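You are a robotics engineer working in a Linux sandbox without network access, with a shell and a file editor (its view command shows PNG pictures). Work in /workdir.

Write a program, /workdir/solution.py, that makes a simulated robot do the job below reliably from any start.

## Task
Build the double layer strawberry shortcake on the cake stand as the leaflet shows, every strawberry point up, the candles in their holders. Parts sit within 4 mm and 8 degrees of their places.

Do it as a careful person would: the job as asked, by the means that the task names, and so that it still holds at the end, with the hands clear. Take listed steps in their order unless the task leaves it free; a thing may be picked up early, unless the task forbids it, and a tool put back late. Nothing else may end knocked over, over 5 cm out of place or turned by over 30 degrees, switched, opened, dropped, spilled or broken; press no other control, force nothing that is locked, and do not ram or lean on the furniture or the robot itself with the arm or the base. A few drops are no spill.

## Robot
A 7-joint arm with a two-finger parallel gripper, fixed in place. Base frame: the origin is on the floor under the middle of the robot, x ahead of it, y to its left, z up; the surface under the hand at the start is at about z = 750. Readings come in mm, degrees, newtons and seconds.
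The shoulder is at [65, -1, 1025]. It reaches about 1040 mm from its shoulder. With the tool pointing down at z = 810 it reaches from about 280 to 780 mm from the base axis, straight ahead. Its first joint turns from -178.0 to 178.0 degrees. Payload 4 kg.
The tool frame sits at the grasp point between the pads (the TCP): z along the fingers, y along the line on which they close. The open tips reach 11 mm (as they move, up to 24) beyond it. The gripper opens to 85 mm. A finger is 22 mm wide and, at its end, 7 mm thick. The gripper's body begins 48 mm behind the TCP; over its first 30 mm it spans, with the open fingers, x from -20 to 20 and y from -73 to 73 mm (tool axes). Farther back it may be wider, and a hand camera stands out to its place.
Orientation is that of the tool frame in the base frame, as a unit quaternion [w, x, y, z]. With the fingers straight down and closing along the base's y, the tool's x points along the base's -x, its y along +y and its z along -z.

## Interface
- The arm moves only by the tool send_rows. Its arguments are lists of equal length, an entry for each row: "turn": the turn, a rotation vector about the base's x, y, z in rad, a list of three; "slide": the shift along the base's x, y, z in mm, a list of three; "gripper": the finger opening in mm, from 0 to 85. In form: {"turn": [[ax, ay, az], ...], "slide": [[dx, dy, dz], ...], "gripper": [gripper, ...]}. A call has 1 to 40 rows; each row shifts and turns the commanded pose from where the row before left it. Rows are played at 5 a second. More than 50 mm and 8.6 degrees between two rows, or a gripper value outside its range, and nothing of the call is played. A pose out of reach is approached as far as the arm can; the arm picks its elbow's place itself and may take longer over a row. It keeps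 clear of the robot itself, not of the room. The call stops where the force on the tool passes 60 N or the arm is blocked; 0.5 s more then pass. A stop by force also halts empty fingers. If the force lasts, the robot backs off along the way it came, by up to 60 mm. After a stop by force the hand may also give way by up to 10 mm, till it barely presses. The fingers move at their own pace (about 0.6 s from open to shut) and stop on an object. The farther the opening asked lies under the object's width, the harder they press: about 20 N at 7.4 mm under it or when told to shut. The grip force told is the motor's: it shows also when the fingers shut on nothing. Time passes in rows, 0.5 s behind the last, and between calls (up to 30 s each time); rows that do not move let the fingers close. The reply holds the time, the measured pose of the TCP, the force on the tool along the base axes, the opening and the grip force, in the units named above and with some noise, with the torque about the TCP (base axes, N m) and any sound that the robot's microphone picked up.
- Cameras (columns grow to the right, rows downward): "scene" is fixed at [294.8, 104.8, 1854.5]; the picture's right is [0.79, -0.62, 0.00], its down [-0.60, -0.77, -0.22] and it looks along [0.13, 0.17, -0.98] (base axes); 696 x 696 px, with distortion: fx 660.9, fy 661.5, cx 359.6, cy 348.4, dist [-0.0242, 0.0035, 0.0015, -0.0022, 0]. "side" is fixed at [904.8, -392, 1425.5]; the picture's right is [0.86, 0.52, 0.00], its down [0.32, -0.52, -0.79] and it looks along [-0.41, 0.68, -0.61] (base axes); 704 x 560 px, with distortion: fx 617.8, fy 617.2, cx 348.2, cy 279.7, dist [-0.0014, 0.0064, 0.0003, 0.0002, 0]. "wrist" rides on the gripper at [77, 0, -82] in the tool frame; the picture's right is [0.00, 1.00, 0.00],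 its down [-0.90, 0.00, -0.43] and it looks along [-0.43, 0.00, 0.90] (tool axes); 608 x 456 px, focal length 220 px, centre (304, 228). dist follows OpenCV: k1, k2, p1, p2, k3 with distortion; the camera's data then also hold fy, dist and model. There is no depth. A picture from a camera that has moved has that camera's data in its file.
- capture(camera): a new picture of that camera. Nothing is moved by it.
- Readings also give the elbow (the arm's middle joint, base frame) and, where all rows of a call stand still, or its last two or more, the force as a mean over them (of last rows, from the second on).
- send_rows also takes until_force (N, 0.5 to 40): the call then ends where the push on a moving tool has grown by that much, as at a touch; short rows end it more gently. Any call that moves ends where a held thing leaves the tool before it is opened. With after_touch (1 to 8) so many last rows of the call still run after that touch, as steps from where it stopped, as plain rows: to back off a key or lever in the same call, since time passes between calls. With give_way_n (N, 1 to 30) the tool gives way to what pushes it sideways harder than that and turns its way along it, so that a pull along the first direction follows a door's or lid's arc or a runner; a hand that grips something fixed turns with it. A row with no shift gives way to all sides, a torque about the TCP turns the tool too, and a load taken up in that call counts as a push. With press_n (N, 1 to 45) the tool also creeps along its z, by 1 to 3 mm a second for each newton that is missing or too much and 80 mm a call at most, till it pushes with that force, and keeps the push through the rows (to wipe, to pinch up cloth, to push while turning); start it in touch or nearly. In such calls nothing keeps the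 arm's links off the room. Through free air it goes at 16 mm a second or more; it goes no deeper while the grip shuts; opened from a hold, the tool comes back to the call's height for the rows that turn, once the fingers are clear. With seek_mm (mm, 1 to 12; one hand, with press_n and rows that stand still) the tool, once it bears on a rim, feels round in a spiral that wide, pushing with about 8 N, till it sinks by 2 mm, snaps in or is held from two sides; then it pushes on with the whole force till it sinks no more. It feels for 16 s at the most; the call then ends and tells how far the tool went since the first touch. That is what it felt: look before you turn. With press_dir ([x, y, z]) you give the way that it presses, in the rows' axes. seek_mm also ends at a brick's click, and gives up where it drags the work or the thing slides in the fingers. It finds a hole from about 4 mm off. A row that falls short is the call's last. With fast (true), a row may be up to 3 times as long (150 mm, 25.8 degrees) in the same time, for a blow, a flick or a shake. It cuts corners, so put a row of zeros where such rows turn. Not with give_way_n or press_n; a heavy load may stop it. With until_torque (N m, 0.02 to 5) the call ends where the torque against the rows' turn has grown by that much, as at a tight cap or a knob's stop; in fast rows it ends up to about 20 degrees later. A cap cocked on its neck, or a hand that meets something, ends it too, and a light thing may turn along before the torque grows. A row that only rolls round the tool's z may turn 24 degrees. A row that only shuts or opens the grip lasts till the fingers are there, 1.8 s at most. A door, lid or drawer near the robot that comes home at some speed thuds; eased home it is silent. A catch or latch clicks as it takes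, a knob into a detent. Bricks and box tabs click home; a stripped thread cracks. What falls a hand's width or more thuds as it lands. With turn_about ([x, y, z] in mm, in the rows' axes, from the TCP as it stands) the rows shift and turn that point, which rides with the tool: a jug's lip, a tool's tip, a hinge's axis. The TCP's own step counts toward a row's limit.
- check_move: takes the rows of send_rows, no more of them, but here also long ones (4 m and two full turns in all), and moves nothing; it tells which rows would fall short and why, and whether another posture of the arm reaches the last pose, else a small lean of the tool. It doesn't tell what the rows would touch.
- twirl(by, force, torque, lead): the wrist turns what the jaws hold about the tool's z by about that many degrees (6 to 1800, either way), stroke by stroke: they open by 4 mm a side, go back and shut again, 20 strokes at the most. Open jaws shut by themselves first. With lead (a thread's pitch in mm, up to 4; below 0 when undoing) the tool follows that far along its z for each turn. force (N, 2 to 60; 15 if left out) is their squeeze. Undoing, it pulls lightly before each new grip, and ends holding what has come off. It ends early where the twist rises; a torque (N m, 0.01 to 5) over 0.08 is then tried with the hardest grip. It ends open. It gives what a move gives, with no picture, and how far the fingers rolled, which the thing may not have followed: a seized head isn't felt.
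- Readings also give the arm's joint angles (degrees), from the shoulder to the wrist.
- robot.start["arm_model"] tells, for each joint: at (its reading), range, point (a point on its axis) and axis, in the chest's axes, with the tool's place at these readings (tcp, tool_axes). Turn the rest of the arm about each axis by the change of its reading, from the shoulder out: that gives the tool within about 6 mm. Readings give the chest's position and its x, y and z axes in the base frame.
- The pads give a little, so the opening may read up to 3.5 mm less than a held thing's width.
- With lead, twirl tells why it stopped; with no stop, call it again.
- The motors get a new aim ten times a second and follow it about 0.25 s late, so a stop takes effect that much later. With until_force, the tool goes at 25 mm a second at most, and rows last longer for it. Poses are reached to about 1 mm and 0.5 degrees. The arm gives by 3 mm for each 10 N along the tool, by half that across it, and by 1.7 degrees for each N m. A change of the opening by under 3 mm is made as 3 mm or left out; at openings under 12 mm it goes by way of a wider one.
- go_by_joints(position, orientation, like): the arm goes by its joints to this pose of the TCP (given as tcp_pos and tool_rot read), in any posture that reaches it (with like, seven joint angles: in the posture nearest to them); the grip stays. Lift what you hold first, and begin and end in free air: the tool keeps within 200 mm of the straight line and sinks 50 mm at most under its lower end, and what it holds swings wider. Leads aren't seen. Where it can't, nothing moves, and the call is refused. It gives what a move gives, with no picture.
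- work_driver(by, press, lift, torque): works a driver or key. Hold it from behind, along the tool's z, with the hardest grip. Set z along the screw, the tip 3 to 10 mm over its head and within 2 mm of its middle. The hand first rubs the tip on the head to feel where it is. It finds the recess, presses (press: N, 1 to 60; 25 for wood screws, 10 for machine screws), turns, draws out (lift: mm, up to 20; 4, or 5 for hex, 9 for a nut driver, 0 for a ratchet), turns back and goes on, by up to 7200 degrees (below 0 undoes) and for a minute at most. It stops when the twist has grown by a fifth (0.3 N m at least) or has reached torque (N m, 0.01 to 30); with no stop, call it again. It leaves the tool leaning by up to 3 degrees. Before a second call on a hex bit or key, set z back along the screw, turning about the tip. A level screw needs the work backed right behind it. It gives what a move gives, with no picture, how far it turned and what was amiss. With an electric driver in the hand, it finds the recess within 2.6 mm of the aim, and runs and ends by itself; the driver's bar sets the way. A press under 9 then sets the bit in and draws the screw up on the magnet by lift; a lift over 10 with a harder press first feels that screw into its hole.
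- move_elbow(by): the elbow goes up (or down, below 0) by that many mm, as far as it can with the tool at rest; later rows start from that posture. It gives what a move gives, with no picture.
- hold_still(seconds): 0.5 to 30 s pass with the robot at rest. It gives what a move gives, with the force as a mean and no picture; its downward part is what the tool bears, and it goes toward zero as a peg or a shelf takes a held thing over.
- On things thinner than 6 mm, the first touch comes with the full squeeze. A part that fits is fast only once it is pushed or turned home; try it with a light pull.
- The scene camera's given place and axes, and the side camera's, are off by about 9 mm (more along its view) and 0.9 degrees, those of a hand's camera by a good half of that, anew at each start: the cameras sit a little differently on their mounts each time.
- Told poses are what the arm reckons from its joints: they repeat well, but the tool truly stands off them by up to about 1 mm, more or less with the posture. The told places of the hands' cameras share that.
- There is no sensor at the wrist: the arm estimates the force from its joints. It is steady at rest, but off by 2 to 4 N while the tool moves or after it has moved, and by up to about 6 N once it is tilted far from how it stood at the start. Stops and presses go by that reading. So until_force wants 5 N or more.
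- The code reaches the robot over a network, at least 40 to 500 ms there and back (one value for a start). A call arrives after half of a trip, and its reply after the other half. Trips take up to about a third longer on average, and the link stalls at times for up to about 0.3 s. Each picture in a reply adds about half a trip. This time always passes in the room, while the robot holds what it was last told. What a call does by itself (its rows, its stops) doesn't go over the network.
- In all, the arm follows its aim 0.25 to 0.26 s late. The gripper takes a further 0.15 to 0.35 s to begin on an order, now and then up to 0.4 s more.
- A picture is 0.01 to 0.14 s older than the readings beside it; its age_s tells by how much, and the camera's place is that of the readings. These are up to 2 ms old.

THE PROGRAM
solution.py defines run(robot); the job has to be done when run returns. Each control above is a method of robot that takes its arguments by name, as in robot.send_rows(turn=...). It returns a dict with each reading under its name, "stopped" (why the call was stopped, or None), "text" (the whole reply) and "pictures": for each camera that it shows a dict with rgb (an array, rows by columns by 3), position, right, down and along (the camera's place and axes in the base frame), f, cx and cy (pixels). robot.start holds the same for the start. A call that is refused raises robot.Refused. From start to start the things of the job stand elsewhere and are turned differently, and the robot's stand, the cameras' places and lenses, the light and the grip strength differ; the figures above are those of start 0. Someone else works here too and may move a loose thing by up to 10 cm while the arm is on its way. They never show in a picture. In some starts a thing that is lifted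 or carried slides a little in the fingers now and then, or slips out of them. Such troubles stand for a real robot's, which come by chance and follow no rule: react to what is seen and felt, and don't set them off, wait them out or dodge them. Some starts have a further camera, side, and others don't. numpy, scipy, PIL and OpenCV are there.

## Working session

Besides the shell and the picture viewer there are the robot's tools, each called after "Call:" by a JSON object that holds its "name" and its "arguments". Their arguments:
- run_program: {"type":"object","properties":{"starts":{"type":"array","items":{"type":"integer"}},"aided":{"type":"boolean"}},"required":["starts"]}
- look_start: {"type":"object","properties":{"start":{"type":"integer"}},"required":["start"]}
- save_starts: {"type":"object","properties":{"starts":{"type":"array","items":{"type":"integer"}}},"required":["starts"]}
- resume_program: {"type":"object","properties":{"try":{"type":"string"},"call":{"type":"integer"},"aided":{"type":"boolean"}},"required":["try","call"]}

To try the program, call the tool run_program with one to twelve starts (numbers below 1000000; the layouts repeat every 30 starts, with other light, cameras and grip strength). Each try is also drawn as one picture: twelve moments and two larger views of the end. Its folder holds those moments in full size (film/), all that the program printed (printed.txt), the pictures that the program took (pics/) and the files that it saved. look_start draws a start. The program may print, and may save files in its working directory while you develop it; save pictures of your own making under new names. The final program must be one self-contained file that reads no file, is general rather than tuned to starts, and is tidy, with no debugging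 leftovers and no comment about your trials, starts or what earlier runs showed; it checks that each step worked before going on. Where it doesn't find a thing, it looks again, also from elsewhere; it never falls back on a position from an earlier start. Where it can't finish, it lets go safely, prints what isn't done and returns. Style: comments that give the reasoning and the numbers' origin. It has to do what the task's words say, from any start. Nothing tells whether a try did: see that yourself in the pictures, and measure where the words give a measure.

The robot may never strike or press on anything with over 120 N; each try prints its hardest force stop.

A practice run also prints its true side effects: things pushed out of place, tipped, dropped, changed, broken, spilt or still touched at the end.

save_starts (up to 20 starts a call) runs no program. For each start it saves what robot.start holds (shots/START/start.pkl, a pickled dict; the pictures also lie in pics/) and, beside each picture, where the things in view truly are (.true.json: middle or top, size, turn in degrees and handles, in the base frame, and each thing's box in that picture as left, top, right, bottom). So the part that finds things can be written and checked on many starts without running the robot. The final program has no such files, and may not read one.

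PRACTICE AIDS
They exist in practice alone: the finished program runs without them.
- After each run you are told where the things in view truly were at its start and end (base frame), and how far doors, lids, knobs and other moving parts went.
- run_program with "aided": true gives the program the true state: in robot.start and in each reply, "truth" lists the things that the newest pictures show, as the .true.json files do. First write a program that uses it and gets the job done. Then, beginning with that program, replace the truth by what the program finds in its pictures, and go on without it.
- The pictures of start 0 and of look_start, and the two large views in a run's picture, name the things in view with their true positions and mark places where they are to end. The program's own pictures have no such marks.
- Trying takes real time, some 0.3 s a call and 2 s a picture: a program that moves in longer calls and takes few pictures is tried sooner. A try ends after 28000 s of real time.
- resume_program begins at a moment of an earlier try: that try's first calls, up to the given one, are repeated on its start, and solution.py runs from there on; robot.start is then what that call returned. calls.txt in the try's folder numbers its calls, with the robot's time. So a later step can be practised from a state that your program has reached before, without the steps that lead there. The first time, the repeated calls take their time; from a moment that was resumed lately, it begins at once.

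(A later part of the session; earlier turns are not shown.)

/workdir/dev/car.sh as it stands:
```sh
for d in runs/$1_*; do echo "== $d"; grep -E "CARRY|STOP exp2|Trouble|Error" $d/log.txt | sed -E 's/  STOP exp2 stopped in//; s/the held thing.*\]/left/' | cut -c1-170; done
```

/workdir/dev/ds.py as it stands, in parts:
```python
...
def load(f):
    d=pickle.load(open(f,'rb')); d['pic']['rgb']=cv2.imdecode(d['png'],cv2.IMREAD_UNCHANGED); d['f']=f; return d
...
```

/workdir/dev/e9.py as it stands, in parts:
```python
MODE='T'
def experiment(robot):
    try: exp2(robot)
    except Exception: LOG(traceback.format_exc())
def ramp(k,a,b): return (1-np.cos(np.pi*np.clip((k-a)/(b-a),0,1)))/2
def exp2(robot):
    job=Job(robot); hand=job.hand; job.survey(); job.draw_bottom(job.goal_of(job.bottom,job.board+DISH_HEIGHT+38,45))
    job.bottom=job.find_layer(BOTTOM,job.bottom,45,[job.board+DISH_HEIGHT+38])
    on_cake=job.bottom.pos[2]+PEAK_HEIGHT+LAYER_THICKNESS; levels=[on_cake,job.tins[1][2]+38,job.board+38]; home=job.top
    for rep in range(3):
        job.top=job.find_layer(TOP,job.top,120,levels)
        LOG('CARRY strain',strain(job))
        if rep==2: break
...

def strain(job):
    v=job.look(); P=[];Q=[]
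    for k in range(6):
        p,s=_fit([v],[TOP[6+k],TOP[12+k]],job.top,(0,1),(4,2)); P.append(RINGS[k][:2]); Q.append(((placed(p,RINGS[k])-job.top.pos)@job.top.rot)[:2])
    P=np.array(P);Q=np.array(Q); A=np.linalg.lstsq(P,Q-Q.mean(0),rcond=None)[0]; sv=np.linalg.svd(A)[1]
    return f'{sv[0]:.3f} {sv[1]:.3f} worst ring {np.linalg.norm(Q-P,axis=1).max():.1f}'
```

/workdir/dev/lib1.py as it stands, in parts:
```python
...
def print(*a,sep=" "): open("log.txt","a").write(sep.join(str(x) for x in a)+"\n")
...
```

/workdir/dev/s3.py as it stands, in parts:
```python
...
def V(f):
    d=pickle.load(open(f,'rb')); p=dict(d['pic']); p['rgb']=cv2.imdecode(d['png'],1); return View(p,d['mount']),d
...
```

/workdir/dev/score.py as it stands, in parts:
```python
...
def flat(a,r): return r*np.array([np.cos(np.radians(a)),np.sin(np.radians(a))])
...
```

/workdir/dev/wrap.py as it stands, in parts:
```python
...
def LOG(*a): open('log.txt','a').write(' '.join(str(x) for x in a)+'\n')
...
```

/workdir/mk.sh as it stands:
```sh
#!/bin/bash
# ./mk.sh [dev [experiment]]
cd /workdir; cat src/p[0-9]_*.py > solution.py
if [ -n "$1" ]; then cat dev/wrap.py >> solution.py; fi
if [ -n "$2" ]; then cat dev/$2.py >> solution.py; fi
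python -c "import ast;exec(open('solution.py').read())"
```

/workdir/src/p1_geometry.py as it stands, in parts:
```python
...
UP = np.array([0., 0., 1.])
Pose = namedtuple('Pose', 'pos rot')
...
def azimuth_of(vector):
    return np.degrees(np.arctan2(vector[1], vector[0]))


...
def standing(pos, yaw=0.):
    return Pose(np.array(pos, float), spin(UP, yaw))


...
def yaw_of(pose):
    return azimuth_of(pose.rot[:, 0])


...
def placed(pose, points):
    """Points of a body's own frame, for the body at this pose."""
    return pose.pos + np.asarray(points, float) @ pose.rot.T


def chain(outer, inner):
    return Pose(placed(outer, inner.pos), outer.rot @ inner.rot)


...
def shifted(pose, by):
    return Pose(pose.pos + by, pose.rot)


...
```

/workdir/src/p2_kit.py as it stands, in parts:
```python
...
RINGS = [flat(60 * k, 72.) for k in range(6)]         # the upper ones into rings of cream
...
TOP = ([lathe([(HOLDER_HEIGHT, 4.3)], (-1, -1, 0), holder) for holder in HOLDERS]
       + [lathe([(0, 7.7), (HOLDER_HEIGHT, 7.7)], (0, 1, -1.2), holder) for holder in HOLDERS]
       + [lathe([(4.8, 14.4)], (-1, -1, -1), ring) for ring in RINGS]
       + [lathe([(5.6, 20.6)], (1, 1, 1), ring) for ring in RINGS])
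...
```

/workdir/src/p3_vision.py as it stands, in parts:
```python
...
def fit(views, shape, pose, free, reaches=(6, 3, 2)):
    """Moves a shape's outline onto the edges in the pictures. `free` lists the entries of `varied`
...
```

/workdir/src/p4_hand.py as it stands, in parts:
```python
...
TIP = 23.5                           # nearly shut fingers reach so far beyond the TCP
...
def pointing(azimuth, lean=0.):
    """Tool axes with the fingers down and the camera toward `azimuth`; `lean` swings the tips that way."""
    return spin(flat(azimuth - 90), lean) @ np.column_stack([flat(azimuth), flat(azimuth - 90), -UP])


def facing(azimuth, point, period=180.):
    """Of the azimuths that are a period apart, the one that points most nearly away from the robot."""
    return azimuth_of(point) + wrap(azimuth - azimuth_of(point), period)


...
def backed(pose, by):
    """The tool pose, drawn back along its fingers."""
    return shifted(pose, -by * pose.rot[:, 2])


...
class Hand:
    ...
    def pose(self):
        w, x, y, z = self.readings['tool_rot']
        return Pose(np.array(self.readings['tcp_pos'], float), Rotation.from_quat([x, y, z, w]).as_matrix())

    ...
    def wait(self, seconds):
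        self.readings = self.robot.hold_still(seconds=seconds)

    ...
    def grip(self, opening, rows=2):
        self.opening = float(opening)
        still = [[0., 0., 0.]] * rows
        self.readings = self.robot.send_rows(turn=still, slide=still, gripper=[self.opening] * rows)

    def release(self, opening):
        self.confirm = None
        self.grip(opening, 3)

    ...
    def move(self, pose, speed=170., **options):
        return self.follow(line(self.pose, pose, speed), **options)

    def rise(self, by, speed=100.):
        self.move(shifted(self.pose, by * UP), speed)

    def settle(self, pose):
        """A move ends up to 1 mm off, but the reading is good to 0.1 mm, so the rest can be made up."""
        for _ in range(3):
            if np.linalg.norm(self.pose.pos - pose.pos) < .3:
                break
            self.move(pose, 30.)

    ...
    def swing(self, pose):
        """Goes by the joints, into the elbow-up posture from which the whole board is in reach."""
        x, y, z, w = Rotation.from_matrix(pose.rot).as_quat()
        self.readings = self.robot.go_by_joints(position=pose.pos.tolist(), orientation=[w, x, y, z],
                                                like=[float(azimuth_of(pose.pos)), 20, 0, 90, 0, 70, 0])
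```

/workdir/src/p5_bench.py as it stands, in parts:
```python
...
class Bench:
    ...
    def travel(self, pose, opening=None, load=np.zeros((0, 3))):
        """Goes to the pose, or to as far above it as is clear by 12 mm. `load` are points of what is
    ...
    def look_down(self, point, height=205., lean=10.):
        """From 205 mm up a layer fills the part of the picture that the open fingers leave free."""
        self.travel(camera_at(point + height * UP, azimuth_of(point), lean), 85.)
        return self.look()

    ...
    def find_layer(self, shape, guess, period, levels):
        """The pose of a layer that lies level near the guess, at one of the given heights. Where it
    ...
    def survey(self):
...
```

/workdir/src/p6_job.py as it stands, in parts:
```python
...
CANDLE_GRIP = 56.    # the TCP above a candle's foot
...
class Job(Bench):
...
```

```bash
cd /workdir; sed -n 1,14p dev/s3.py; cat > dev/s6.py <<'E'
exec(open('dev/s3.py').read().split("if __name__")[0])
import re
from multiprocessing import Pool
def one(r):
    log=open(r+'/log.txt').read(); out=[]
    for m in re.finditer(r'#(\d+) .*find_layer.*\n.*TOP \[(.*?)\].*?yaw (\S+)|CARRY \d \S+ (\S+ \S+) (?:DROPPED )?\S+ (\S+)|grip (?:pinch_holder|exp2|carry_top) (\S+) -> (\S+)',log):
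        if m[4]: out.append(f'({m[4]} {m[5]})'); continue
        if m[6]:
            if float(m[7].split('/')[0])<20: out.append(f"{m[6]+':' if m[6]!='-1' else ''}{m[7]}")
            continue
        v,d=V(glob.glob(f'{r}/{int(m[1]):03d}_*.pkl')[0]); pose=standing(list(map(float,m[2].split())),float(m[3])); P=[];Q=[]
        for k in range(6):
            p,s=fit([v],[TOP[6+k],TOP[12+k]],pose,(0,1),(4,2)); P.append(RINGS[k][:2]); Q.append(((placed(p,RINGS[k])-pose.pos)@pose.rot)[:2])
        P=np.array(P);Q=np.array(Q); sv=np.linalg.svd(np.linalg.lstsq(P,Q-Q.mean(0),rcond=None)[0])[1]
        s=f'*{100*(1-sv[1]/sv[0]):.1f}'
        if not out or out[-1][0]!='*': out.append(s)
        else: out[-1]=s
    return r[5:]+' '+' '.join(out)
with Pool(8) as p: print('\n'.join(p.map(one,sys.argv[1:])))
E
python dev/s6.py runs/054_* runs/06[01]_*
```

```text
import sys,pickle,glob
exec(''.join(open(f).read() for f in sorted(glob.glob('/workdir/src/p[0-9]_*.py'))))
np.set_printoptions(precision=1,suppress=True,linewidth=200)
def V(f):
    d=pickle.load(open(f,'rb')); p=dict(d['pic']); p['rgb']=cv2.imdecode(d['png'],1); return View(p,d['mount']),d
if __name__=='__main__':
  for ns,spot in (((59,60,61),(193,458,775)),((64,65,66),(193,458,775)),((69,70,71),(362,574,801))):
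    views=[V(glob.glob(f'runs/044_start3/{n:03d}_*.pkl')[0])[0] for n in ns]
    patches=[min(blobs(red_mask(v),25),key=lambda p:apart(v.on_level(p.mean(0),spot[2]),spot)) for v in views]
    middle=crossing(views,patches); print(ns,middle)
    for axis in [UP,-UP]+[flat(a) for a in range(0,360,45)]:
        p,s=fit(views,BERRY,pointed(middle-13*axis,axis),range(5),(5,3,2,2)); print('  ',axis,p.pos,p.rot[:,2]*100,round(s,2))
054_start1 *0.5 11.8:14.4/9.0 13.7/4.8 13.2/4.5 11.5:14.4/10.2 13.2/6.7 12.7/5.3 11.3/0.1 *0.5 11.6:14.4/10.2 13.2/5.9 13.2/5.7 11.5/0.1 *0.5 11.4:14.4/10.6 13.2/7.0 12.7/6.0 11.3/0.2 *0.5
054_start10 *0.5 10.4:14.1/14.6 12.5/10.6 12.2/6.6 *3.2
054_start11 *0.6
054_start13 *0.4 11.8:14.4/13.5 12.9/7.3 12.9/6.5 12.5/6.1 *1.7
054_start17 *0.5 11.8:14.0/14.2 12.4/6.1 12.4/6.5 *0.8
054_start18 *0.6 10.4:12.8/10.8 12.5/7.9 12.5/8.5 *3.0
054_start2 *0.5 11.2:14.4/17.4 12.7/6.9 12.7/7.0 *0.1
054_start3 *0.5 10.4:14.5/16.0 12.4/9.2 12.4/8.6 *3.7
054_start4 *0.6 11.4:14.4/13.6 13.0/9.4 12.2/16.0 11.9/5.2 *2.6
054_start5 *0.3 10.4:14.7/10.4 13.2/6.6 12.9/6.4 10.5/0.0 *0.2
054_start7 *0.5 11.8:14.4/15.5 12.9/5.3 12.9/5.3 *0.2
054_start8 *0.5 11.8:14.9/13.9 12.7/7.6 12.7/6.7 12.7/5.9 *0.3
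060_start1 *0.7 11.3:14.4/10.3 (o11.3 14.4/10.3 13.2/5.3) *0.4 11.3:14.4/10.3 (o11.3 14.4/10.3 12.7/4.4) *0.5 11.3:14.4/10.6 (o11.3 14.4/10.6 12.7/5.1)
060_start11 *0.4 11.6:14.1/18.6 12.1/0.0 (o11.6 14.1/18.6 12.1/0.0)
060_start13 *0.5 11.6:14.1/14.0 12.2/5.7 (o11.6 14.1/14.0 12.5/6.3) *0.2 11.6:14.4/14.5 (o11.6 14.4/14.5 12.2/5.1) *0.2 11.6:14.4/14.1 12.5/5.6 (o11.6 14.4/14.1 12.2/5.7)
060_start17 *0.8 11.6:14.0/18.4 12.4/4.1 (o11.6 14.0/18.4 12.4/4.6) *0.3 11.6:14.0/18.4 11.2/0.1 (o11.6 14.0/18.4 11.2/0.1)
060_start4 *0.5 11.6:14.0/15.5 9.4/34.8 (o11.6 14.0/15.5 11.2/0.0) *1.4
060_start5 *0.3 10.7:14.4/10.9 (o10.7 14.4/10.9 12.3/4.9) *0.3 10.7:14.4/10.8 (o10.7 14.4/10.8 12.3/4.6) *0.4 10.7:14.4/8.9 (o10.7 14.4/8.9 12.9/4.6)
060_start7 *0.4 11.6:14.4/13.1 12.0/5.0 (o11.6 14.4/13.1 12.0/4.9) *0.3 11.6:14.1/17.3 (o11.6 14.1/17.3 12.0/5.0) *0.4 11.6:14.4/12.7 (o11.6 14.4/12.7 12.0/6.3)
060_start8 *0.5 11.6:14.3/10.4 (o11.6 14.3/10.4 12.7/4.8) *0.3 11.6:14.3/11.3 (o11.6 14.3/11.3 12.4/5.0) *0.3 11.6:14.3/14.1 12.4/5.3 (o11.6 14.3/14.1 11.9/4.8)
061_start1 *0.6 11.2:14.4/11.4 (o11.2 14.4/11.4 13.2/6.5) *0.2 11.2:14.4/11.6 (o11.2 14.4/11.6 13.2/6.5) *0.6 11.2:14.4/11.6 (o11.2 14.4/11.6 12.7/6.4)
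061_start11 *0.6 11.5:12.8/10.6 (o11.5 12.8/10.6 12.3/4.9) *4.0 11.5:12.3/7.4 12.1/6.3 (o11.5 12.3/7.4 12.1/6.4) *4.1 11.5:13.6/18.3 (o11.5 13.6/18.3 12.3/6.4)
061_start17 *0.6 11.5:14.0/20.0 (o11.5 14.0/20.0 12.4/6.5) *1.0 11.5:14.0/15.5 (o11.5 14.0/15.5 12.4/7.3) *2.5 11.5:13.6/15.2 (o11.5 13.6/15.2 12.4/6.9)
061_start4 *0.5 11.5:14.4/14.8 (o11.5 14.4/14.8 13.3/6.9) *1.9 11.5:14.0/13.5 (o11.5 14.0/13.5 12.2/6.8) *1.7 11.5:14.0/14.9 (o11.5 14.0/14.9 12.2/6.4)
061_start5 *0.2 10.6:14.7/9.9 (o10.6 14.7/9.9 13.5/7.9) *0.2 10.6:14.7/10.0 (o10.6 14.7/10.0 13.2/6.4) *0.5 10.6:14.7/10.0 (o10.6 14.7/10.0 13.2/6.3)
061_start8 *0.6 11.5:14.3/11.7 (o11.5 14.3/11.7 12.7/6.4) *0.2 11.5:14.3/13.9 (o11.5 14.3/13.9 12.7/6.7) *0.4 11.5:14.3/12.4 (o11.5 14.3/12.4 12.7/5.9)
```

```bash
cd /workdir; ls dev notes* 2>/dev/null | tr '\n' ' '; for d in runs/0[0-2]*_*; do echo -n "$(basename $d):$(wc -l < $d/printed.txt) "; done; echo; grep -l -i -E "two.?hold|pair" runs/*/solution.py | head -20 | tr '\n' ' '
```

```text
dev: ba0.py cal1.py cal2.py cal3.py cal4.py car.sh col.py common.py crop.py dent.py dent2.py dent3.py dent4.py dim1.py dim2.py dim3.py dim4.py ds.py e1.py e2.py e3.py e4.py e5.py e6.py e7.py e8.py e9.py f1.py fw.py g1.py g2.py g3.py geo.py he0.npy leaf.py leafplane.npy lib0.py lib1.py m1.py m2.py m3.py m4.py m5.py mont.py mount.pkl mount2.pkl mount_lin.pkl mount_lin2.pkl mount_log.pkl mount_nrm.pkl nud.py reach.py rect.py s1.py s2.py s3.py s4.py s5.py s6.py score.py shapes0.py sub.py t1.py t10.py t11.py t12.py t13.py t14.py t15.py t16.py t2.py t20.py t21.py t22.py t23.py t24.py t25.py t27.py t28.py t29.py t3.py t30.py t31.py t32.py t33.py t34.py t35.py t36.py t4.py t5.py t6.py t7.py t8.py t9.py tin.py tin2.py v1.py wrap.py 002_start0:25 003_start0:26 004_start0:30 005_start0:33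 006_start0:15 007_start0:29 008_start0:14 009_start0:17 010_start0:9 011_start0:18 012_start0:17 013_start0:17 014_start0:17 015_start0:16 016_start0:13 017_start0:34 018_start1:46 019_start11:0 019_start13:0 019_start2:0 019_start3:0 019_start4:0 019_start5:0 019_start6:0 019_start7:0 020_start11:9 020_start13:9 020_start5:9 021_start11:0 021_start13:0 022_start13:0 023_start13:0 024_start11:0 024_start13:0 024_start7:0 025_start13:0 025_start5:0 026_start13:0 027_start11:0 027_start13:0 028_start11:0 029_start11:0 
runs/037_start3/solution.py runs/038_start11/solution.py runs/038_start3/solution.py runs/038_start5/solution.py runs/039_start3/solution.py runs/040_start13/solution.py runs/040_start3/solution.py runs/040_start5/solution.py runs/041_start3/solution.py runs/042_start3/solution.py runs/043_start3/solution.py runs/044_start3/solution.py runs/045_start3/solution.py runs/046_start3/solution.py runs/047_start3/solution.py runs/048_start3/solution.py runs/049_start3/solution.py runs/050_start3/solution.py runs/051_start13/solution.py runs/051_start3/solution.py 
```

```bash
cd /workdir; for n in 003 004 005 006 007 008 009 010 011; do echo "== $n"; sed -n '/^def run/,$p' runs/${n}_start0/solution.py | grep -E "#|^def run" | head -3 | cut -c1-150; head -4 runs/${n}_start0/printed.txt | cut -c1-130; done; grep -l -E "62|63|64" dev/t[0-9].py dev/t1[0-6].py
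```

```text
== 003
def run(robot):
 t 2.5 pos [260.5, 459.6, 899.7] err [ 0.5 -0.4 -0.3] F [-0.5, 0.1, -0.3] T [-0.01, -0.14, 0.0] w 85.1 gf 0.0 q [59.2, 34.4, -11.4
 t 5.5 pos [260.2, 459.9, 859.3] err [ 0.2 -0.1 -0.7] F [-0.8, 0.8, -0.2] T [-0.23, -0.19, 0.05] w 85.1 gf 0.1 q [34.0, 52.7, -60.
 t 7.8 pos [260.3, 458.2, 859.5] err [ 0.3 -1.8 -0.5] F [-0.4, 0.7, 0.3] T [-0.05, -0.09, 0.01] w 85.1 gf 0.1 q [34.8, 91.5, -117.
 t 10.4 pos [260.6, 458.5, 900.9] err [ 0.6 -1.5  0.9] F [-1.0, 0.6, -2.8] T [0.15, -0.15, -0.07] w 85.1 gf 0.2 q [18.4, 90.9, -11
== 004
def run(robot):
home t 7.6 [298.1, 349.5, 950.1] err [0.1 0.5 0.1] F [-1.3, 0.6, -0.1] g 85.0 w 85.1 gf 0.1 [20.5, 30.8, -53.1, 97.6, 26.9, 65.5, 
at t 11.1 [297.9, 348.7, 793.4] err [-0.1 -0.3  0.4] F [-0.3, -0.8, 0.3] g 45.0 w 45.2 gf 0.0  ['mean force: [-0.14, -0.58, 0.05]'
 grip t 12.8 [298.0, 348.7, 793.5] err [ 0.  -0.3  0.5] F [-0.2, -0.5, 0.3] g 34.0 w 34.0 gf 0.1  ['mean force: [-0.24, -0.71, 0.2
 grip t 14.1 [298.0, 348.7, 793.5] err [ 0.  -0.3  0.5] F [-0.3, -0.7, 0.4] g 31.0 w 31.2 gf 0.0  ['mean force: [-0.27, -0.7, 0.28
== 005
def run(robot):
home t 6.3 [298.0, 349.1, 950.2] err [0.  0.1 0.2] F [-1.1, 1.6, -0.1] g 85.0 w 85.1 gf 0.1 [55.9, 21.0, 0.7, 99.1, -0.6, 60.0, -9
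mound t 10.8 [363.3, 584.0, 846.0] err [0.3 0.  0. ] F [-0.7, -0.6, -0.2] g 85.0 w 85.1 gf 0.0 [62.8, 57.8, 0.5, 49.6, -0.2, 72.3,
 grip t 12.5 [363.4, 584.0, 846.2] err [0.4 0.  0.2] F [-0.9, 0.4, -0.4] g 70.0 w 70.5 gf 0.1  ['mean force: [-0.96, 0.15, -0.42]'
 grip t 13.8 [363.6, 583.8, 846.3] err [ 0.6 -0.2  0.3] F [-0.3, 0.4, 0.0] g 67.0 w 68.4 gf 2.8  ['mean force: [-0.62, 0.27, -0.2]
== 006
def run(robot):
home t 6.3 [298.4, 348.9, 949.5] err [ 0.4 -0.1 -0.5] F [-0.7, 1.4, -0.6] g 85.0 w 85.1 gf 0.1 [56.3, 21.0, 1.3, 99.3, -0.7, 59.7,
over t 11.3 [757.2, 168.4, 909.4] err [-0.1  1.2  0.5] F [-1.4, 1.1, 0.6] g 85.0 w 85.1 gf 0.0 [6.6, 55.3, -4.8, 45.9, -8.9, 67.5,
at t 14.6 [758.4, 166.2, 849.1] err [ 1.1 -1.   0.2] F [-0.9, 0.7, 0.8] g 85.0 w 85.1 gf 0.0 [5.9, 57.8, -5.5, 51.9, -9.1, 58.6, 5
 grip t 16.7 [758.1, 166.5, 849.0] err [ 0.8 -0.7  0.1] F [-1.5, 1.2, 1.6] g 64.0 w 64.4 gf 0.5  []
== 007
def run(robot):
h 20 865.2 [(58, 58.3, 0.1), (55, 56.4, 3.8)]
h 15 860.9 [(61, 61.6, 0.4), (58, 59.7, 3.2)]
h 10 855.8 [(64, 64.8, 0.4), (61, 62.3, 3.8)]
h 6 851.1 [(67, 67.3, 0.0), (64, 65.5, 2.4)]
== 008
def run(robot):
grip [363.7, 584.1, 848.7] F [-1.2, -0.9, 1.0] g 54 w 57.2 gf 9.2  []
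still [364.3, 583.1, 848.9] F [-1.5, -1.5, 1.2] g 54 w 56.8 gf 6.9  []
lift [([363.0, 585.0, 825.0], -34.0, 2)] [363.1, 585.3, 850.5] F [0.5, -0.8, 0.7] g 54 w 56.4 gf 5.7  []
lift [([363.0, 584.0, 825.0], -34.0, 0)] [363.0, 583.9, 851.8] F [-0.1, 1.5, -2.5] g 54 w 56.0 gf 5.5  []
== 009
def run(robot):
at [405.6, 516.3, 854.0] F [-0.7, 0.3, -0.7] g 42.0 w 42.0 gf 0.0 [49.5, 53.1, -15.5, 60.3, 13.5, 68.2, 58.3] []
grip [405.5, 516.3, 854.1] F [-0.7, 0.5, -0.6] g 30.0 w 30.0 gf 0.0  []
grip [405.7, 516.4, 854.1] F [-0.2, 0.5, -0.4] g 27.0 w 27.2 gf 0.2  []
grip [405.7, 516.3, 854.1] F [-0.1, 0.2, -0.8] g 24.0 w 25.6 gf 2.2  []
== 010
def run(robot):
at [758.2, 169.4, 850.9] F [-0.1, 1.0, 0.4] g 85.0 w 85.1 gf 0.1 [10.0, 61.7, -2.2, 40.9, -5.0, 69.8, 45.5] []
60 [(61.6, 2.2), (61.6, 2.6), (61.6, 2.6), (61.6, 2.1), (61.2, 1.6), (61.2, 1.8)]
59 [(60.8, 4.4), (60.0, 2.2), (60.0, 2.4), (59.7, 1.7), (60.0, 2.4), (59.7, 2.0)]
58 [(60.0, 5.3), (58.7, 2.8), (58.7, 2.9), (58.7, 2.5), (58.3, 2.6), (58.7, 2.3)]
== 011
def run(robot):
at [363.3, 583.8, 849.7] F [-0.9, 0.4, 1.1] g 76.0 w 76.0 gf 0.0  []
70 [(70.5, 0.0), (69.9, 0.0), (69.9, 0.0), (69.9, 0.1)] [363.3 583.8 849.8]
67 [(67.6, 0.3), (67.3, 0.9), (67.3, 0.5), (67.3, 0.0)] [363.3 583.8 849.9]
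64 [(65.9, 3.3), (65.9, 3.8), (65.5, 3.6), (65.2, 2.7)] [363.5 583.7 849.8]
dev/t2.py
dev/t3.py
dev/t4.py
dev/t5.py
dev/t6.py
dev/t7.py
dev/t8.py
dev/t10.py
dev/t11.py
dev/t12.py
dev/t13.py
dev/t14.py
dev/t16.py
```

```bash
cd /workdir; cut -c1-150 runs/010_start0/printed.txt; sed -n '/^def run/,$p' runs/010_start0/solution.py | cut -c1-200; sed -E 's/ err \[[^]]*\]//; s/\[[-0-9., ]{30,}\]//; s/\[.mean.*//' runs/006_start0/printed.txt | cut -c1-170;  sed -n '/^def run/,$p' runs/006_start0/solution.py | cut -c1-200
```

```text
at [758.2, 169.4, 850.9] F [-0.1, 1.0, 0.4] g 85.0 w 85.1 gf 0.1 [10.0, 61.7, -2.2, 40.9, -5.0, 69.8, 45.5] []
60 [(61.6, 2.2), (61.6, 2.6), (61.6, 2.6), (61.6, 2.1), (61.2, 1.6), (61.2, 1.8)]
59 [(60.8, 4.4), (60.0, 2.2), (60.0, 2.4), (59.7, 1.7), (60.0, 2.4), (59.7, 2.0)]
58 [(60.0, 5.3), (58.7, 2.8), (58.7, 2.9), (58.7, 2.5), (58.3, 2.6), (58.7, 2.3)]
57 [(59.7, 5.8), (57.6, 2.5), (57.6, 3.0), (57.6, 3.1), (57.6, 2.3), (57.6, 2.9)]
56 [(59.3, 7.7), (58.0, 3.8), (57.6, 2.4), (57.2, 1.7), (57.2, 2.3), (57.6, 1.9)]
54 [(55.7, 4.2), (54.7, 3.2), (54.7, 2.9), (54.7, 3.0), (55.3, 3.0), (54.7, 2.8)]
52 [(54.0, 5.5), (53.6, 3.9), (53.6, 3.7), (53.6, 3.8), (53.6, 3.8), (53.6, 3.6)]
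[([766.0, 181.0, 816.0], -35.0, 0)]
def run(robot):
    A=Arm(robot); Z=np.array([0,0,1.])
    A.joints([298,349,950],pose(45),[45,20,0,90,0,70,0])
    A.go([500,300,960]); 
    R=pose(55,10); c=np.array([767,181,0])-pol(13.5,55)
    p=c+pol(2,55)+Z*(828+2+2)-R[:,2]*ext(56)
    A.go(p+[0,0,40],R); A.go(p,R,step=10,hold=2); A.show('at',1); A.snap(tag='s0')
    for g in [60,59,58,57,56,54,52]:
        A.grip(68); A.grip(g,1); print(g,watch(A)); A.snap(tag=f's{g}'); A.grip(70); robot.hold_still(seconds=2); A.snap(tag=f'r{g}')
    A.grip(85); A.go(p+[0,0,60]); print(tr(robot,'top'))
home t 6.3 [298.4, 348.9, 949.5] F [-0.7, 1.4, -0.6] g 85.0 w 85.1 gf 0.1  []
over t 11.3 [757.2, 168.4, 909.4] F [-1.4, 1.1, 0.6] g 85.0 w 85.1 gf 0.0  []
at t 14.6 [758.4, 166.2, 849.1] F [-0.9, 0.7, 0.8] g 85.0 w 85.1 gf 0.0  []
 grip t 16.7 [758.1, 166.5, 849.0] F [-1.5, 1.2, 1.6] g 64.0 w 64.4 gf 0.5  []
 grip t 18.6 [757.5, 166.8, 849.2] F [-1.9, 1.7, 1.1] g 61.0 w 61.6 gf 2.0  ['stopped in row 3: the held thing left the tool; the commanded pose is now the measured one']
 grip t 20.7 [757.5, 166.9, 849.7] F [-0.9, 1.6, 2.0] g 58.0 w 60.0 gf 5.3  []
 grip t 22.6 [757.1, 167.0, 850.5] F [-0.8, 1.4, 3.1] g 55.0 w 57.2 gf 6.4  []
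 grip t 24.4 [757.5, 166.7, 850.9] F [-0.4, 1.2, 3.0] g 52.0 w 54.7 gf 7.1  []
 grip t 27.0 [757.7, 166.5, 851.2] F [1.1, -0.1, 3.6] g 49.0 w 52.4 gf 9.5  []
 grip t 29.2 [757.4, 166.7, 851.8] F [-3.5, 0.4, 5.6] g 46.0 w 50.0 gf 10.7  []
lift t 33.2 [758.1, 167.6, 866.3] F [-1.1, 0.5, -4.4] g 46.0 w 48.8 gf 6.4  []
[([768.0, 178.0, 827.0], -35.0, 10)]
still t 37.6 [758.1, 167.7, 866.2] F [-0.8, 0.5, -4.9] g 46.0 w 48.8 gf 6.9  []
[([768.0, 178.0, 827.0], -35.0, 9)]
down t 40.1 [757.1, 167.2, 853.7] F [-1.5, 0.3, 1.7] g 46.0 w 48.8 gf 7.1  []
def run(robot):
    A=Arm(robot)
    A.joints([298,349,950],pose(45),[45,20,0,90,0,70,0]); A.show('home',1)
    A.go([500,300,960]); 
    R=pose(55,17); c=np.array([767,181])-13.5*np.array([np.cos(np.radians(55)),np.sin(np.radians(55))])
    z=R[:,2]; tip=np.r_[c,828+0+11*np.sin(np.radians(17))]+np.r_[z[:2]/np.linalg.norm(z[:2]),0]*2
    p=tip-z*ext(61)
    A.go(p+[0,0,60],R); A.show('over',1); A.go(p,R,step=10,hold=2); A.show('at',1); A.snap(tag='h0')
    for g in [64,61,58,55,52,49,46]:
        A.grip(g); A.show(' grip'); A.snap(tag=f'hg{g}')
        if A.last['grip_force']>14: break
    A.go(p+[0,0,20],R,step=2,hold=3); A.show('lift'); r=robot.capture(camera='side'); print(truth(r,'top')); A.snap(tag='h1')
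    A.last=robot.hold_still(seconds=3); A.show('still'); r=robot.capture(camera='side'); print(truth(r,'top'))
    A.go(p+[0,0,3],R,step=4,hold=3); A.show('down'); A.grip(85); A.go(p+[0,0,60]); A.snap(tag='h2')
```

```bash
cd /workdir; ls runs/054_start3/pics | head -3; python - <<'E'
import json,glob
K={}
for s,o in ((3,10.0),(10,9.5),(18,8.7)):
    f=sorted(glob.glob(f'/workdir/runs/054_start{s}/pics/*scene*.json'))[0]; d=json.load(open(f)); print(s,d['position'],d['f']); K[round(d['f'],1)]=o
src=open('/workdir/dev/e9.py').read()
open('/workdir/dev/e10.py','w').write(f'''K={K}
def experiment(robot):
    job=Job(robot); hand=job.hand; job.survey(); f=robot.start['pictures']['scene']['f']; order=K[min(K,key=lambda k:abs(k-f))]
    lv=[job.tins[1][2]+38]; job.top=job.find_layer(TOP,job.top,120,lv); LOG('CARRY strain',strain(job))
    azimuth=facing(yaw_of(job.top)+90,job.top.pos,120); own=azimuth-yaw_of(job.top); rot=pointing(own,11)
    grasp=Pose(flat(own,26)+3.7*UP-TIP*rot[:,2],rot)
    job.travel(shifted(chain(job.top,grasp),25*UP),26.); hand.move(chain(job.top,grasp),50.); hand.settle(chain(job.top,grasp))
    hand.grip(order,1); o=f'{{order}} {{hand.width}}/{{hand.squeeze}}'
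    for k in range(8): hand.wait(1.); o+=f' {{hand.width}}/{{hand.squeeze}}'
    LOG('CARRY',o); hand.release(26); hand.wait(1.5); hand.move(backed(hand.pose,30),60.); job.look_down(job.top.pos); LOG('CARRY strain',strain(job)); hand.wait(30); LOG('CARRY strain',strain(job))
'''+src[src.index('def strain'):].replace('(4,2)','(8,4,2)'))
E
./mk.sh dev e10
```

```text
000_scene.json
000_scene.png
000_side.json
3 [477.3, 396.1, 1867.5] 626.9
10 [636.8, -44.1, 1791.3] 647.9
18 [87.7, 146.6, 2170.5] 922.7
```

Call:
{"name": "run_program", "arguments": {"starts": [3,10,18], "aided": true}}

```text
start 3: the program ran to its end; ended at 144 s after 50 calls; force stops 0; side effects: none; picture: runs/063_start3/film.png
truly, at the start (base frame, mm): cake stand middle [547.0, 365.0, 777.0], turned -45.0 degrees; bottom sponge layer middle [363.0, 584.0, 825.0], turned -35.0 degrees; top sponge layer middle [767.0, 181.0, 816.0], turned -35.0 degrees; hulled strawberry middle [298.0, 349.0, 777.0], turned -45.0 degrees; hulled strawberry middle [319.0, 421.0, 777.0], turned 2.0 degrees; hulled strawberry middle [244.0, 397.0, 777.0], turned 49.0 degrees; hulled strawberry middle [268.0, 471.0, 777.0], turned 96.0 degrees; hulled strawberry middle [196.0, 451.0, 777.0], turned 143.0 degrees; hulled strawberry middle [212.0, 518.0, 777.0], turned -170.0 degrees; hulled strawberry middle [148.0, 504.0, 777.0], turned -123.0 degrees; hulled strawberry middle [530.0, 114.0, 777.0], turned -76.0 degrees; hulled strawberry middle [600.0, 133.0, 777.0], turned -29.0 degrees; hulled strawberry middle [585.0, 67.0, 777.0], turned 18.0 degrees; hulled strawberry middle [650.0, 81.0, 777.0], turned 65.0 degrees; hulled strawberry middle [633.0, 14.0, 777.0], turned 112.0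 degrees; hulled strawberry middle [705.0, 34.0, 777.0], turned 159.0 degrees
truly, at the end (base frame, mm): cake stand middle [547.0, 365.0, 777.0], turned -45.0 degrees; bottom sponge layer middle [363.0, 584.0, 825.0], turned -35.0 degrees; top sponge layer middle [766.0, 181.0, 816.0], turned -35.0 degrees; hulled strawberry middle [298.0, 349.0, 777.0], turned -45.0 degrees; hulled strawberry middle [319.0, 421.0, 777.0], turned 2.0 degrees; hulled strawberry middle [244.0, 397.0, 777.0], turned 49.0 degrees; hulled strawberry middle [268.0, 471.0, 777.0], turned 96.0 degrees; hulled strawberry middle [197.0, 451.0, 777.0], turned 143.0 degrees; hulled strawberry middle [212.0, 518.0, 777.0], turned -170.0 degrees; hulled strawberry middle [148.0, 504.0, 777.0], turned -123.0 degrees; hulled strawberry middle [530.0, 114.0, 777.0], turned -76.0 degrees; hulled strawberry middle [600.0, 133.0, 777.0], turned -29.0 degrees; hulled strawberry middle [585.0, 67.0, 777.0], turned 18.0 degrees; hulled strawberry middle [650.0, 81.0, 777.0], turned 65.0 degrees; hulled strawberry middle [633.0, 14.0, 777.0], turned 112.0 degrees; hulled strawberry middle [705.0, 34.0, 777.0], turned 159.0 degrees

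start 10: the program ran to its end; ended at 148 s after 50 calls; force stops 0; side effects: cake upper broken; picture: runs/063_start10/film.png
truly, at the start (base frame, mm): cake stand middle [556.0, 353.0, 777.0], turned -45.0 degrees; bottom sponge layer middle [372.0, 572.0, 825.0], turned -35.0 degrees; top sponge layer middle [775.0, 170.0, 816.0], turned -35.0 degrees; hulled strawberry middle [306.0, 337.0, 777.0], turned -45.0 degrees; hulled strawberry middle [327.0, 409.0, 777.0], turned 2.0 degrees; hulled strawberry middle [252.0, 385.0, 777.0], turned 49.0 degrees; hulled strawberry middle [276.0, 459.0, 777.0], turned 96.0 degrees; hulled strawberry middle [205.0, 439.0, 777.0], turned 143.0 degrees; hulled strawberry middle [221.0, 506.0, 777.0], turned -170.0 degrees; hulled strawberry middle [156.0, 492.0, 777.0], turned -123.0 degrees; hulled strawberry middle [539.0, 103.0, 777.0], turned -76.0 degrees; hulled strawberry middle [609.0, 122.0, 777.0], turned -29.0 degrees; hulled strawberry middle [594.0, 56.0, 777.0], turned 18.0 degrees; hulled strawberry middle [659.0, 70.0, 777.0], turned 65.0 degrees; hulled strawberry middle [643.0, 3.0, 777.0], turned 112.0 degrees; hulled strawberry middle [714.0, 23.0, 777.0], turned 159.0 degrees
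truly, at the end (base frame, mm): cake stand middle [556.0, 353.0, 777.0], turned -45.0 degrees; bottom sponge layer middle [372.0, 572.0, 825.0], turned -35.0 degrees; top sponge layer middle [775.0, 170.0, 816.0], turned -35.0 degrees; hulled strawberry middle [306.0, 337.0, 777.0], turned -45.0 degrees; hulled strawberry middle [327.0, 409.0, 777.0], turned 2.0 degrees; hulled strawberry middle [252.0, 385.0, 777.0], turned 49.0 degrees; hulled strawberry middle [276.0, 459.0, 777.0], turned 96.0 degrees; hulled strawberry middle [205.0, 439.0, 777.0], turned 143.0 degrees; hulled strawberry middle [221.0, 506.0, 777.0], turned -170.0 degrees; hulled strawberry middle [156.0, 492.0, 777.0], turned -123.0 degrees; hulled strawberry middle [539.0, 103.0, 777.0], turned -76.0 degrees; hulled strawberry middle [609.0, 122.0, 777.0], turned -29.0 degrees; hulled strawberry middle [594.0, 56.0, 777.0], turned 18.0 degrees; hulled strawberry middle [659.0, 70.0, 777.0], turned 65.0 degrees; hulled strawberry middle [643.0, 3.0, 777.0], turned 112.0 degrees; hulled strawberry middle [714.0, 23.0, 777.0], turned 159.0 degrees

start 18: the program ran to its end; ended at 152 s after 47 calls; force stops 0; side effects: cake upper broken; picture: runs/063_start18/film.png
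truly, at the start (base frame, mm): cake stand middle [547.0, 365.0, 777.0], turned -45.0 degrees; bottom sponge layer middle [363.0, 584.0, 825.0], turned -35.0 degrees; top sponge layer middle [767.0, 181.0, 816.0], turned -35.0 degrees; hulled strawberry middle [298.0, 349.0, 777.0], turned -45.0 degrees; hulled strawberry middle [319.0, 421.0, 777.0], turned 2.0 degrees; hulled strawberry middle [244.0, 397.0, 777.0], turned 49.0 degrees; hulled strawberry middle [268.0, 471.0, 777.0], turned 96.0 degrees; hulled strawberry middle [197.0, 451.0, 777.0], turned 143.0 degrees; hulled strawberry middle [212.0, 518.0, 777.0], turned -170.0 degrees; hulled strawberry middle [148.0, 504.0, 777.0], turned -123.0 degrees; hulled strawberry middle [530.0, 114.0, 777.0], turned -76.0 degrees; hulled strawberry middle [600.0, 133.0, 777.0], turned -29.0 degrees; hulled strawberry middle [585.0, 67.0, 777.0], turned 18.0 degrees; hulled strawberry middle [650.0, 81.0, 777.0], turned 65.0 degrees; hulled strawberry middle [633.0, 14.0, 777.0], turned 112.0 degrees; hulled strawberry middle [705.0, 34.0, 777.0], turned 159.0 degrees
truly, at the end (base frame, mm): cake stand middle [547.0, 365.0, 777.0], turned -45.0 degrees; bottom sponge layer middle [363.0, 584.0, 825.0], turned -35.0 degrees; top sponge layer middle [767.0, 181.0, 816.0], turned -35.0 degrees; hulled strawberry middle [298.0, 349.0, 777.0], turned -45.0 degrees; hulled strawberry middle [319.0, 421.0, 777.0], turned 2.0 degrees; hulled strawberry middle [244.0, 397.0, 777.0], turned 49.0 degrees; hulled strawberry middle [268.0, 471.0, 777.0], turned 96.0 degrees; hulled strawberry middle [197.0, 451.0, 777.0], turned 143.0 degrees; hulled strawberry middle [212.0, 518.0, 777.0], turned -170.0 degrees; hulled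 strawberry middle [148.0, 504.0, 777.0], turned -123.0 degrees; hulled strawberry middle [530.0, 114.0, 777.0], turned -76.0 degrees; hulled strawberry middle [600.0, 133.0, 777.0], turned -29.0 degrees; hulled strawberry middle [585.0, 67.0, 777.0], turned 18.0 degrees; hulled strawberry middle [650.0, 81.0, 777.0], turned 65.0 degrees; hulled strawberry middle [633.0, 14.0, 777.0], turned 112.0 degrees; hulled strawberry middle [705.0, 34.0, 777.0], turned 159.0 degrees
```

```bash
cd /workdir; bash dev/car.sh 063
```

```text
== runs/063_start10
CARRY strain 1.008 1.003 worst ring 0.7
CARRY 9.5 12.5/25.5 11.5/10.5 11.2/9.2 11.2/9.4 11.2/8.0 11.2/7.7 11.2/7.7 11.2/8.6 11.2/8.3
CARRY strain 1.005 0.924 worst ring 6.2
CARRY strain 1.006 0.925 worst ring 6.0
== runs/063_start18
CARRY strain 1.010 1.003 worst ring 1.0
CARRY 8.7 14.5/13.9 11.5/10.8 11.2/10.1 11.2/10.1 11.2/9.3 11.2/9.7 11.2/9.5 11.2/9.5 11.2/9.4
CARRY strain 1.007 0.921 worst ring 6.7
CARRY strain 1.007 0.922 worst ring 6.6
== runs/063_start3
CARRY strain 1.004 0.999 worst ring 0.3
CARRY 10.0 14.0/15.2 12.4/10.9 12.0/7.5 12.0/7.2 12.0/7.3 12.0/7.0 12.0/7.4 12.0/7.5 12.0/7.2
CARRY strain 1.002 0.972 worst ring 2.2
CARRY strain 1.002 0.971 worst ring 2.2
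```

```bash
cd /workdir; python - <<'E'
import re,glob,numpy as np
for s in (1,5,2,8,7,3,4,10,13,17,18):
    log=open(f'runs/054_start{s}/log.txt').read()
    L=re.findall(r'grip take_berry (\S+) -> (\S+)/(\S+)',log)
    rows=[];cur=None
    for o,w,f in L:
        o,w,f=float(o),float(w),float(f)
        if o>30: continue
        if o>0: cur=[o,w,f]
        else: rows.append((cur[0],w,(cur[2]+f)/2))
    R=np.array(rows); ok=R[:,2]>.55
    print(s,len(R),'ok: order %.2f±%.2f w %.2f F %.2f'%(R[ok,0].mean(),R[ok,0].std(),R[ok,1].mean(),R[ok,2].mean()),' fail: order %.2f w %.2f F %.2f'%tuple(R[~ok].mean(0)) if (~ok).any() else '')
E
```

```text
1 26 ok: order 27.13±0.18 w 27.49 F 1.26  fail: order 27.20 w 27.60 F 0.26
5 24 ok: order 27.13±0.17 w 27.60 F 1.19  fail: order 27.21 w 27.69 F 0.24
2 37 ok: order 27.09±0.20 w 27.45 F 1.20  fail: order 26.76 w 27.04 F 0.22
8 24 ok: order 27.13±0.17 w 27.44 F 1.37  fail: order 27.21 w 27.62 F 0.23
7 20 ok: order 27.18±0.13 w 27.58 F 1.21  fail: order 27.23 w 27.70 F 0.18
3 31 ok: order 27.07±0.44 w 27.58 F 1.06  fail: order 26.91 w 27.22 F 0.27
4 22 ok: order 27.15±0.15 w 27.73 F 1.24  fail: order 27.21 w 27.85 F 0.21
10 22 ok: order 27.19±0.12 w 27.66 F 1.11  fail: order 27.25 w 27.73 F 0.28
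13 25 ok: order 27.14±0.19 w 27.65 F 1.34  fail: order 27.21 w 27.69 F 0.24
17 23 ok: order 27.20±0.14 w 27.57 F 1.25  fail: order 27.24 w 27.71 F 0.19
18 28 ok: order 27.13±0.19 w 27.54 F 1.02  fail: order 27.19 w 27.56 F 0.21
```

```bash
cd /workdir; cat > dev/e11.py <<'E'
def experiment(robot):
    job=Job(robot); hand=job.hand; job.survey(); LOG('CARRY S',job.strength)
    c=job.loose['candle'][0]; grasp=Pose(c+(CANDLE_GRIP+14)*UP,pointing(azimuth_of(job.top.pos)))
    job.travel(shifted(grasp,55*UP),22.); hand.move(grasp,70.); hand.settle(grasp)
    for order in (7.2,6.6,6.0,5.4,4.8,6.0,5.4,4.8,3.):
        hand.grip(order,1); o=f'{order} {hand.width}/{hand.squeeze}'
        for k in range(3): hand.wait(.5); o+=f' {hand.width}/{hand.squeeze}'
        LOG('CARRY',o); hand.grip(16,1)
    hand.rise(60)
E
./mk.sh dev e11
```

```text
(no output)
```

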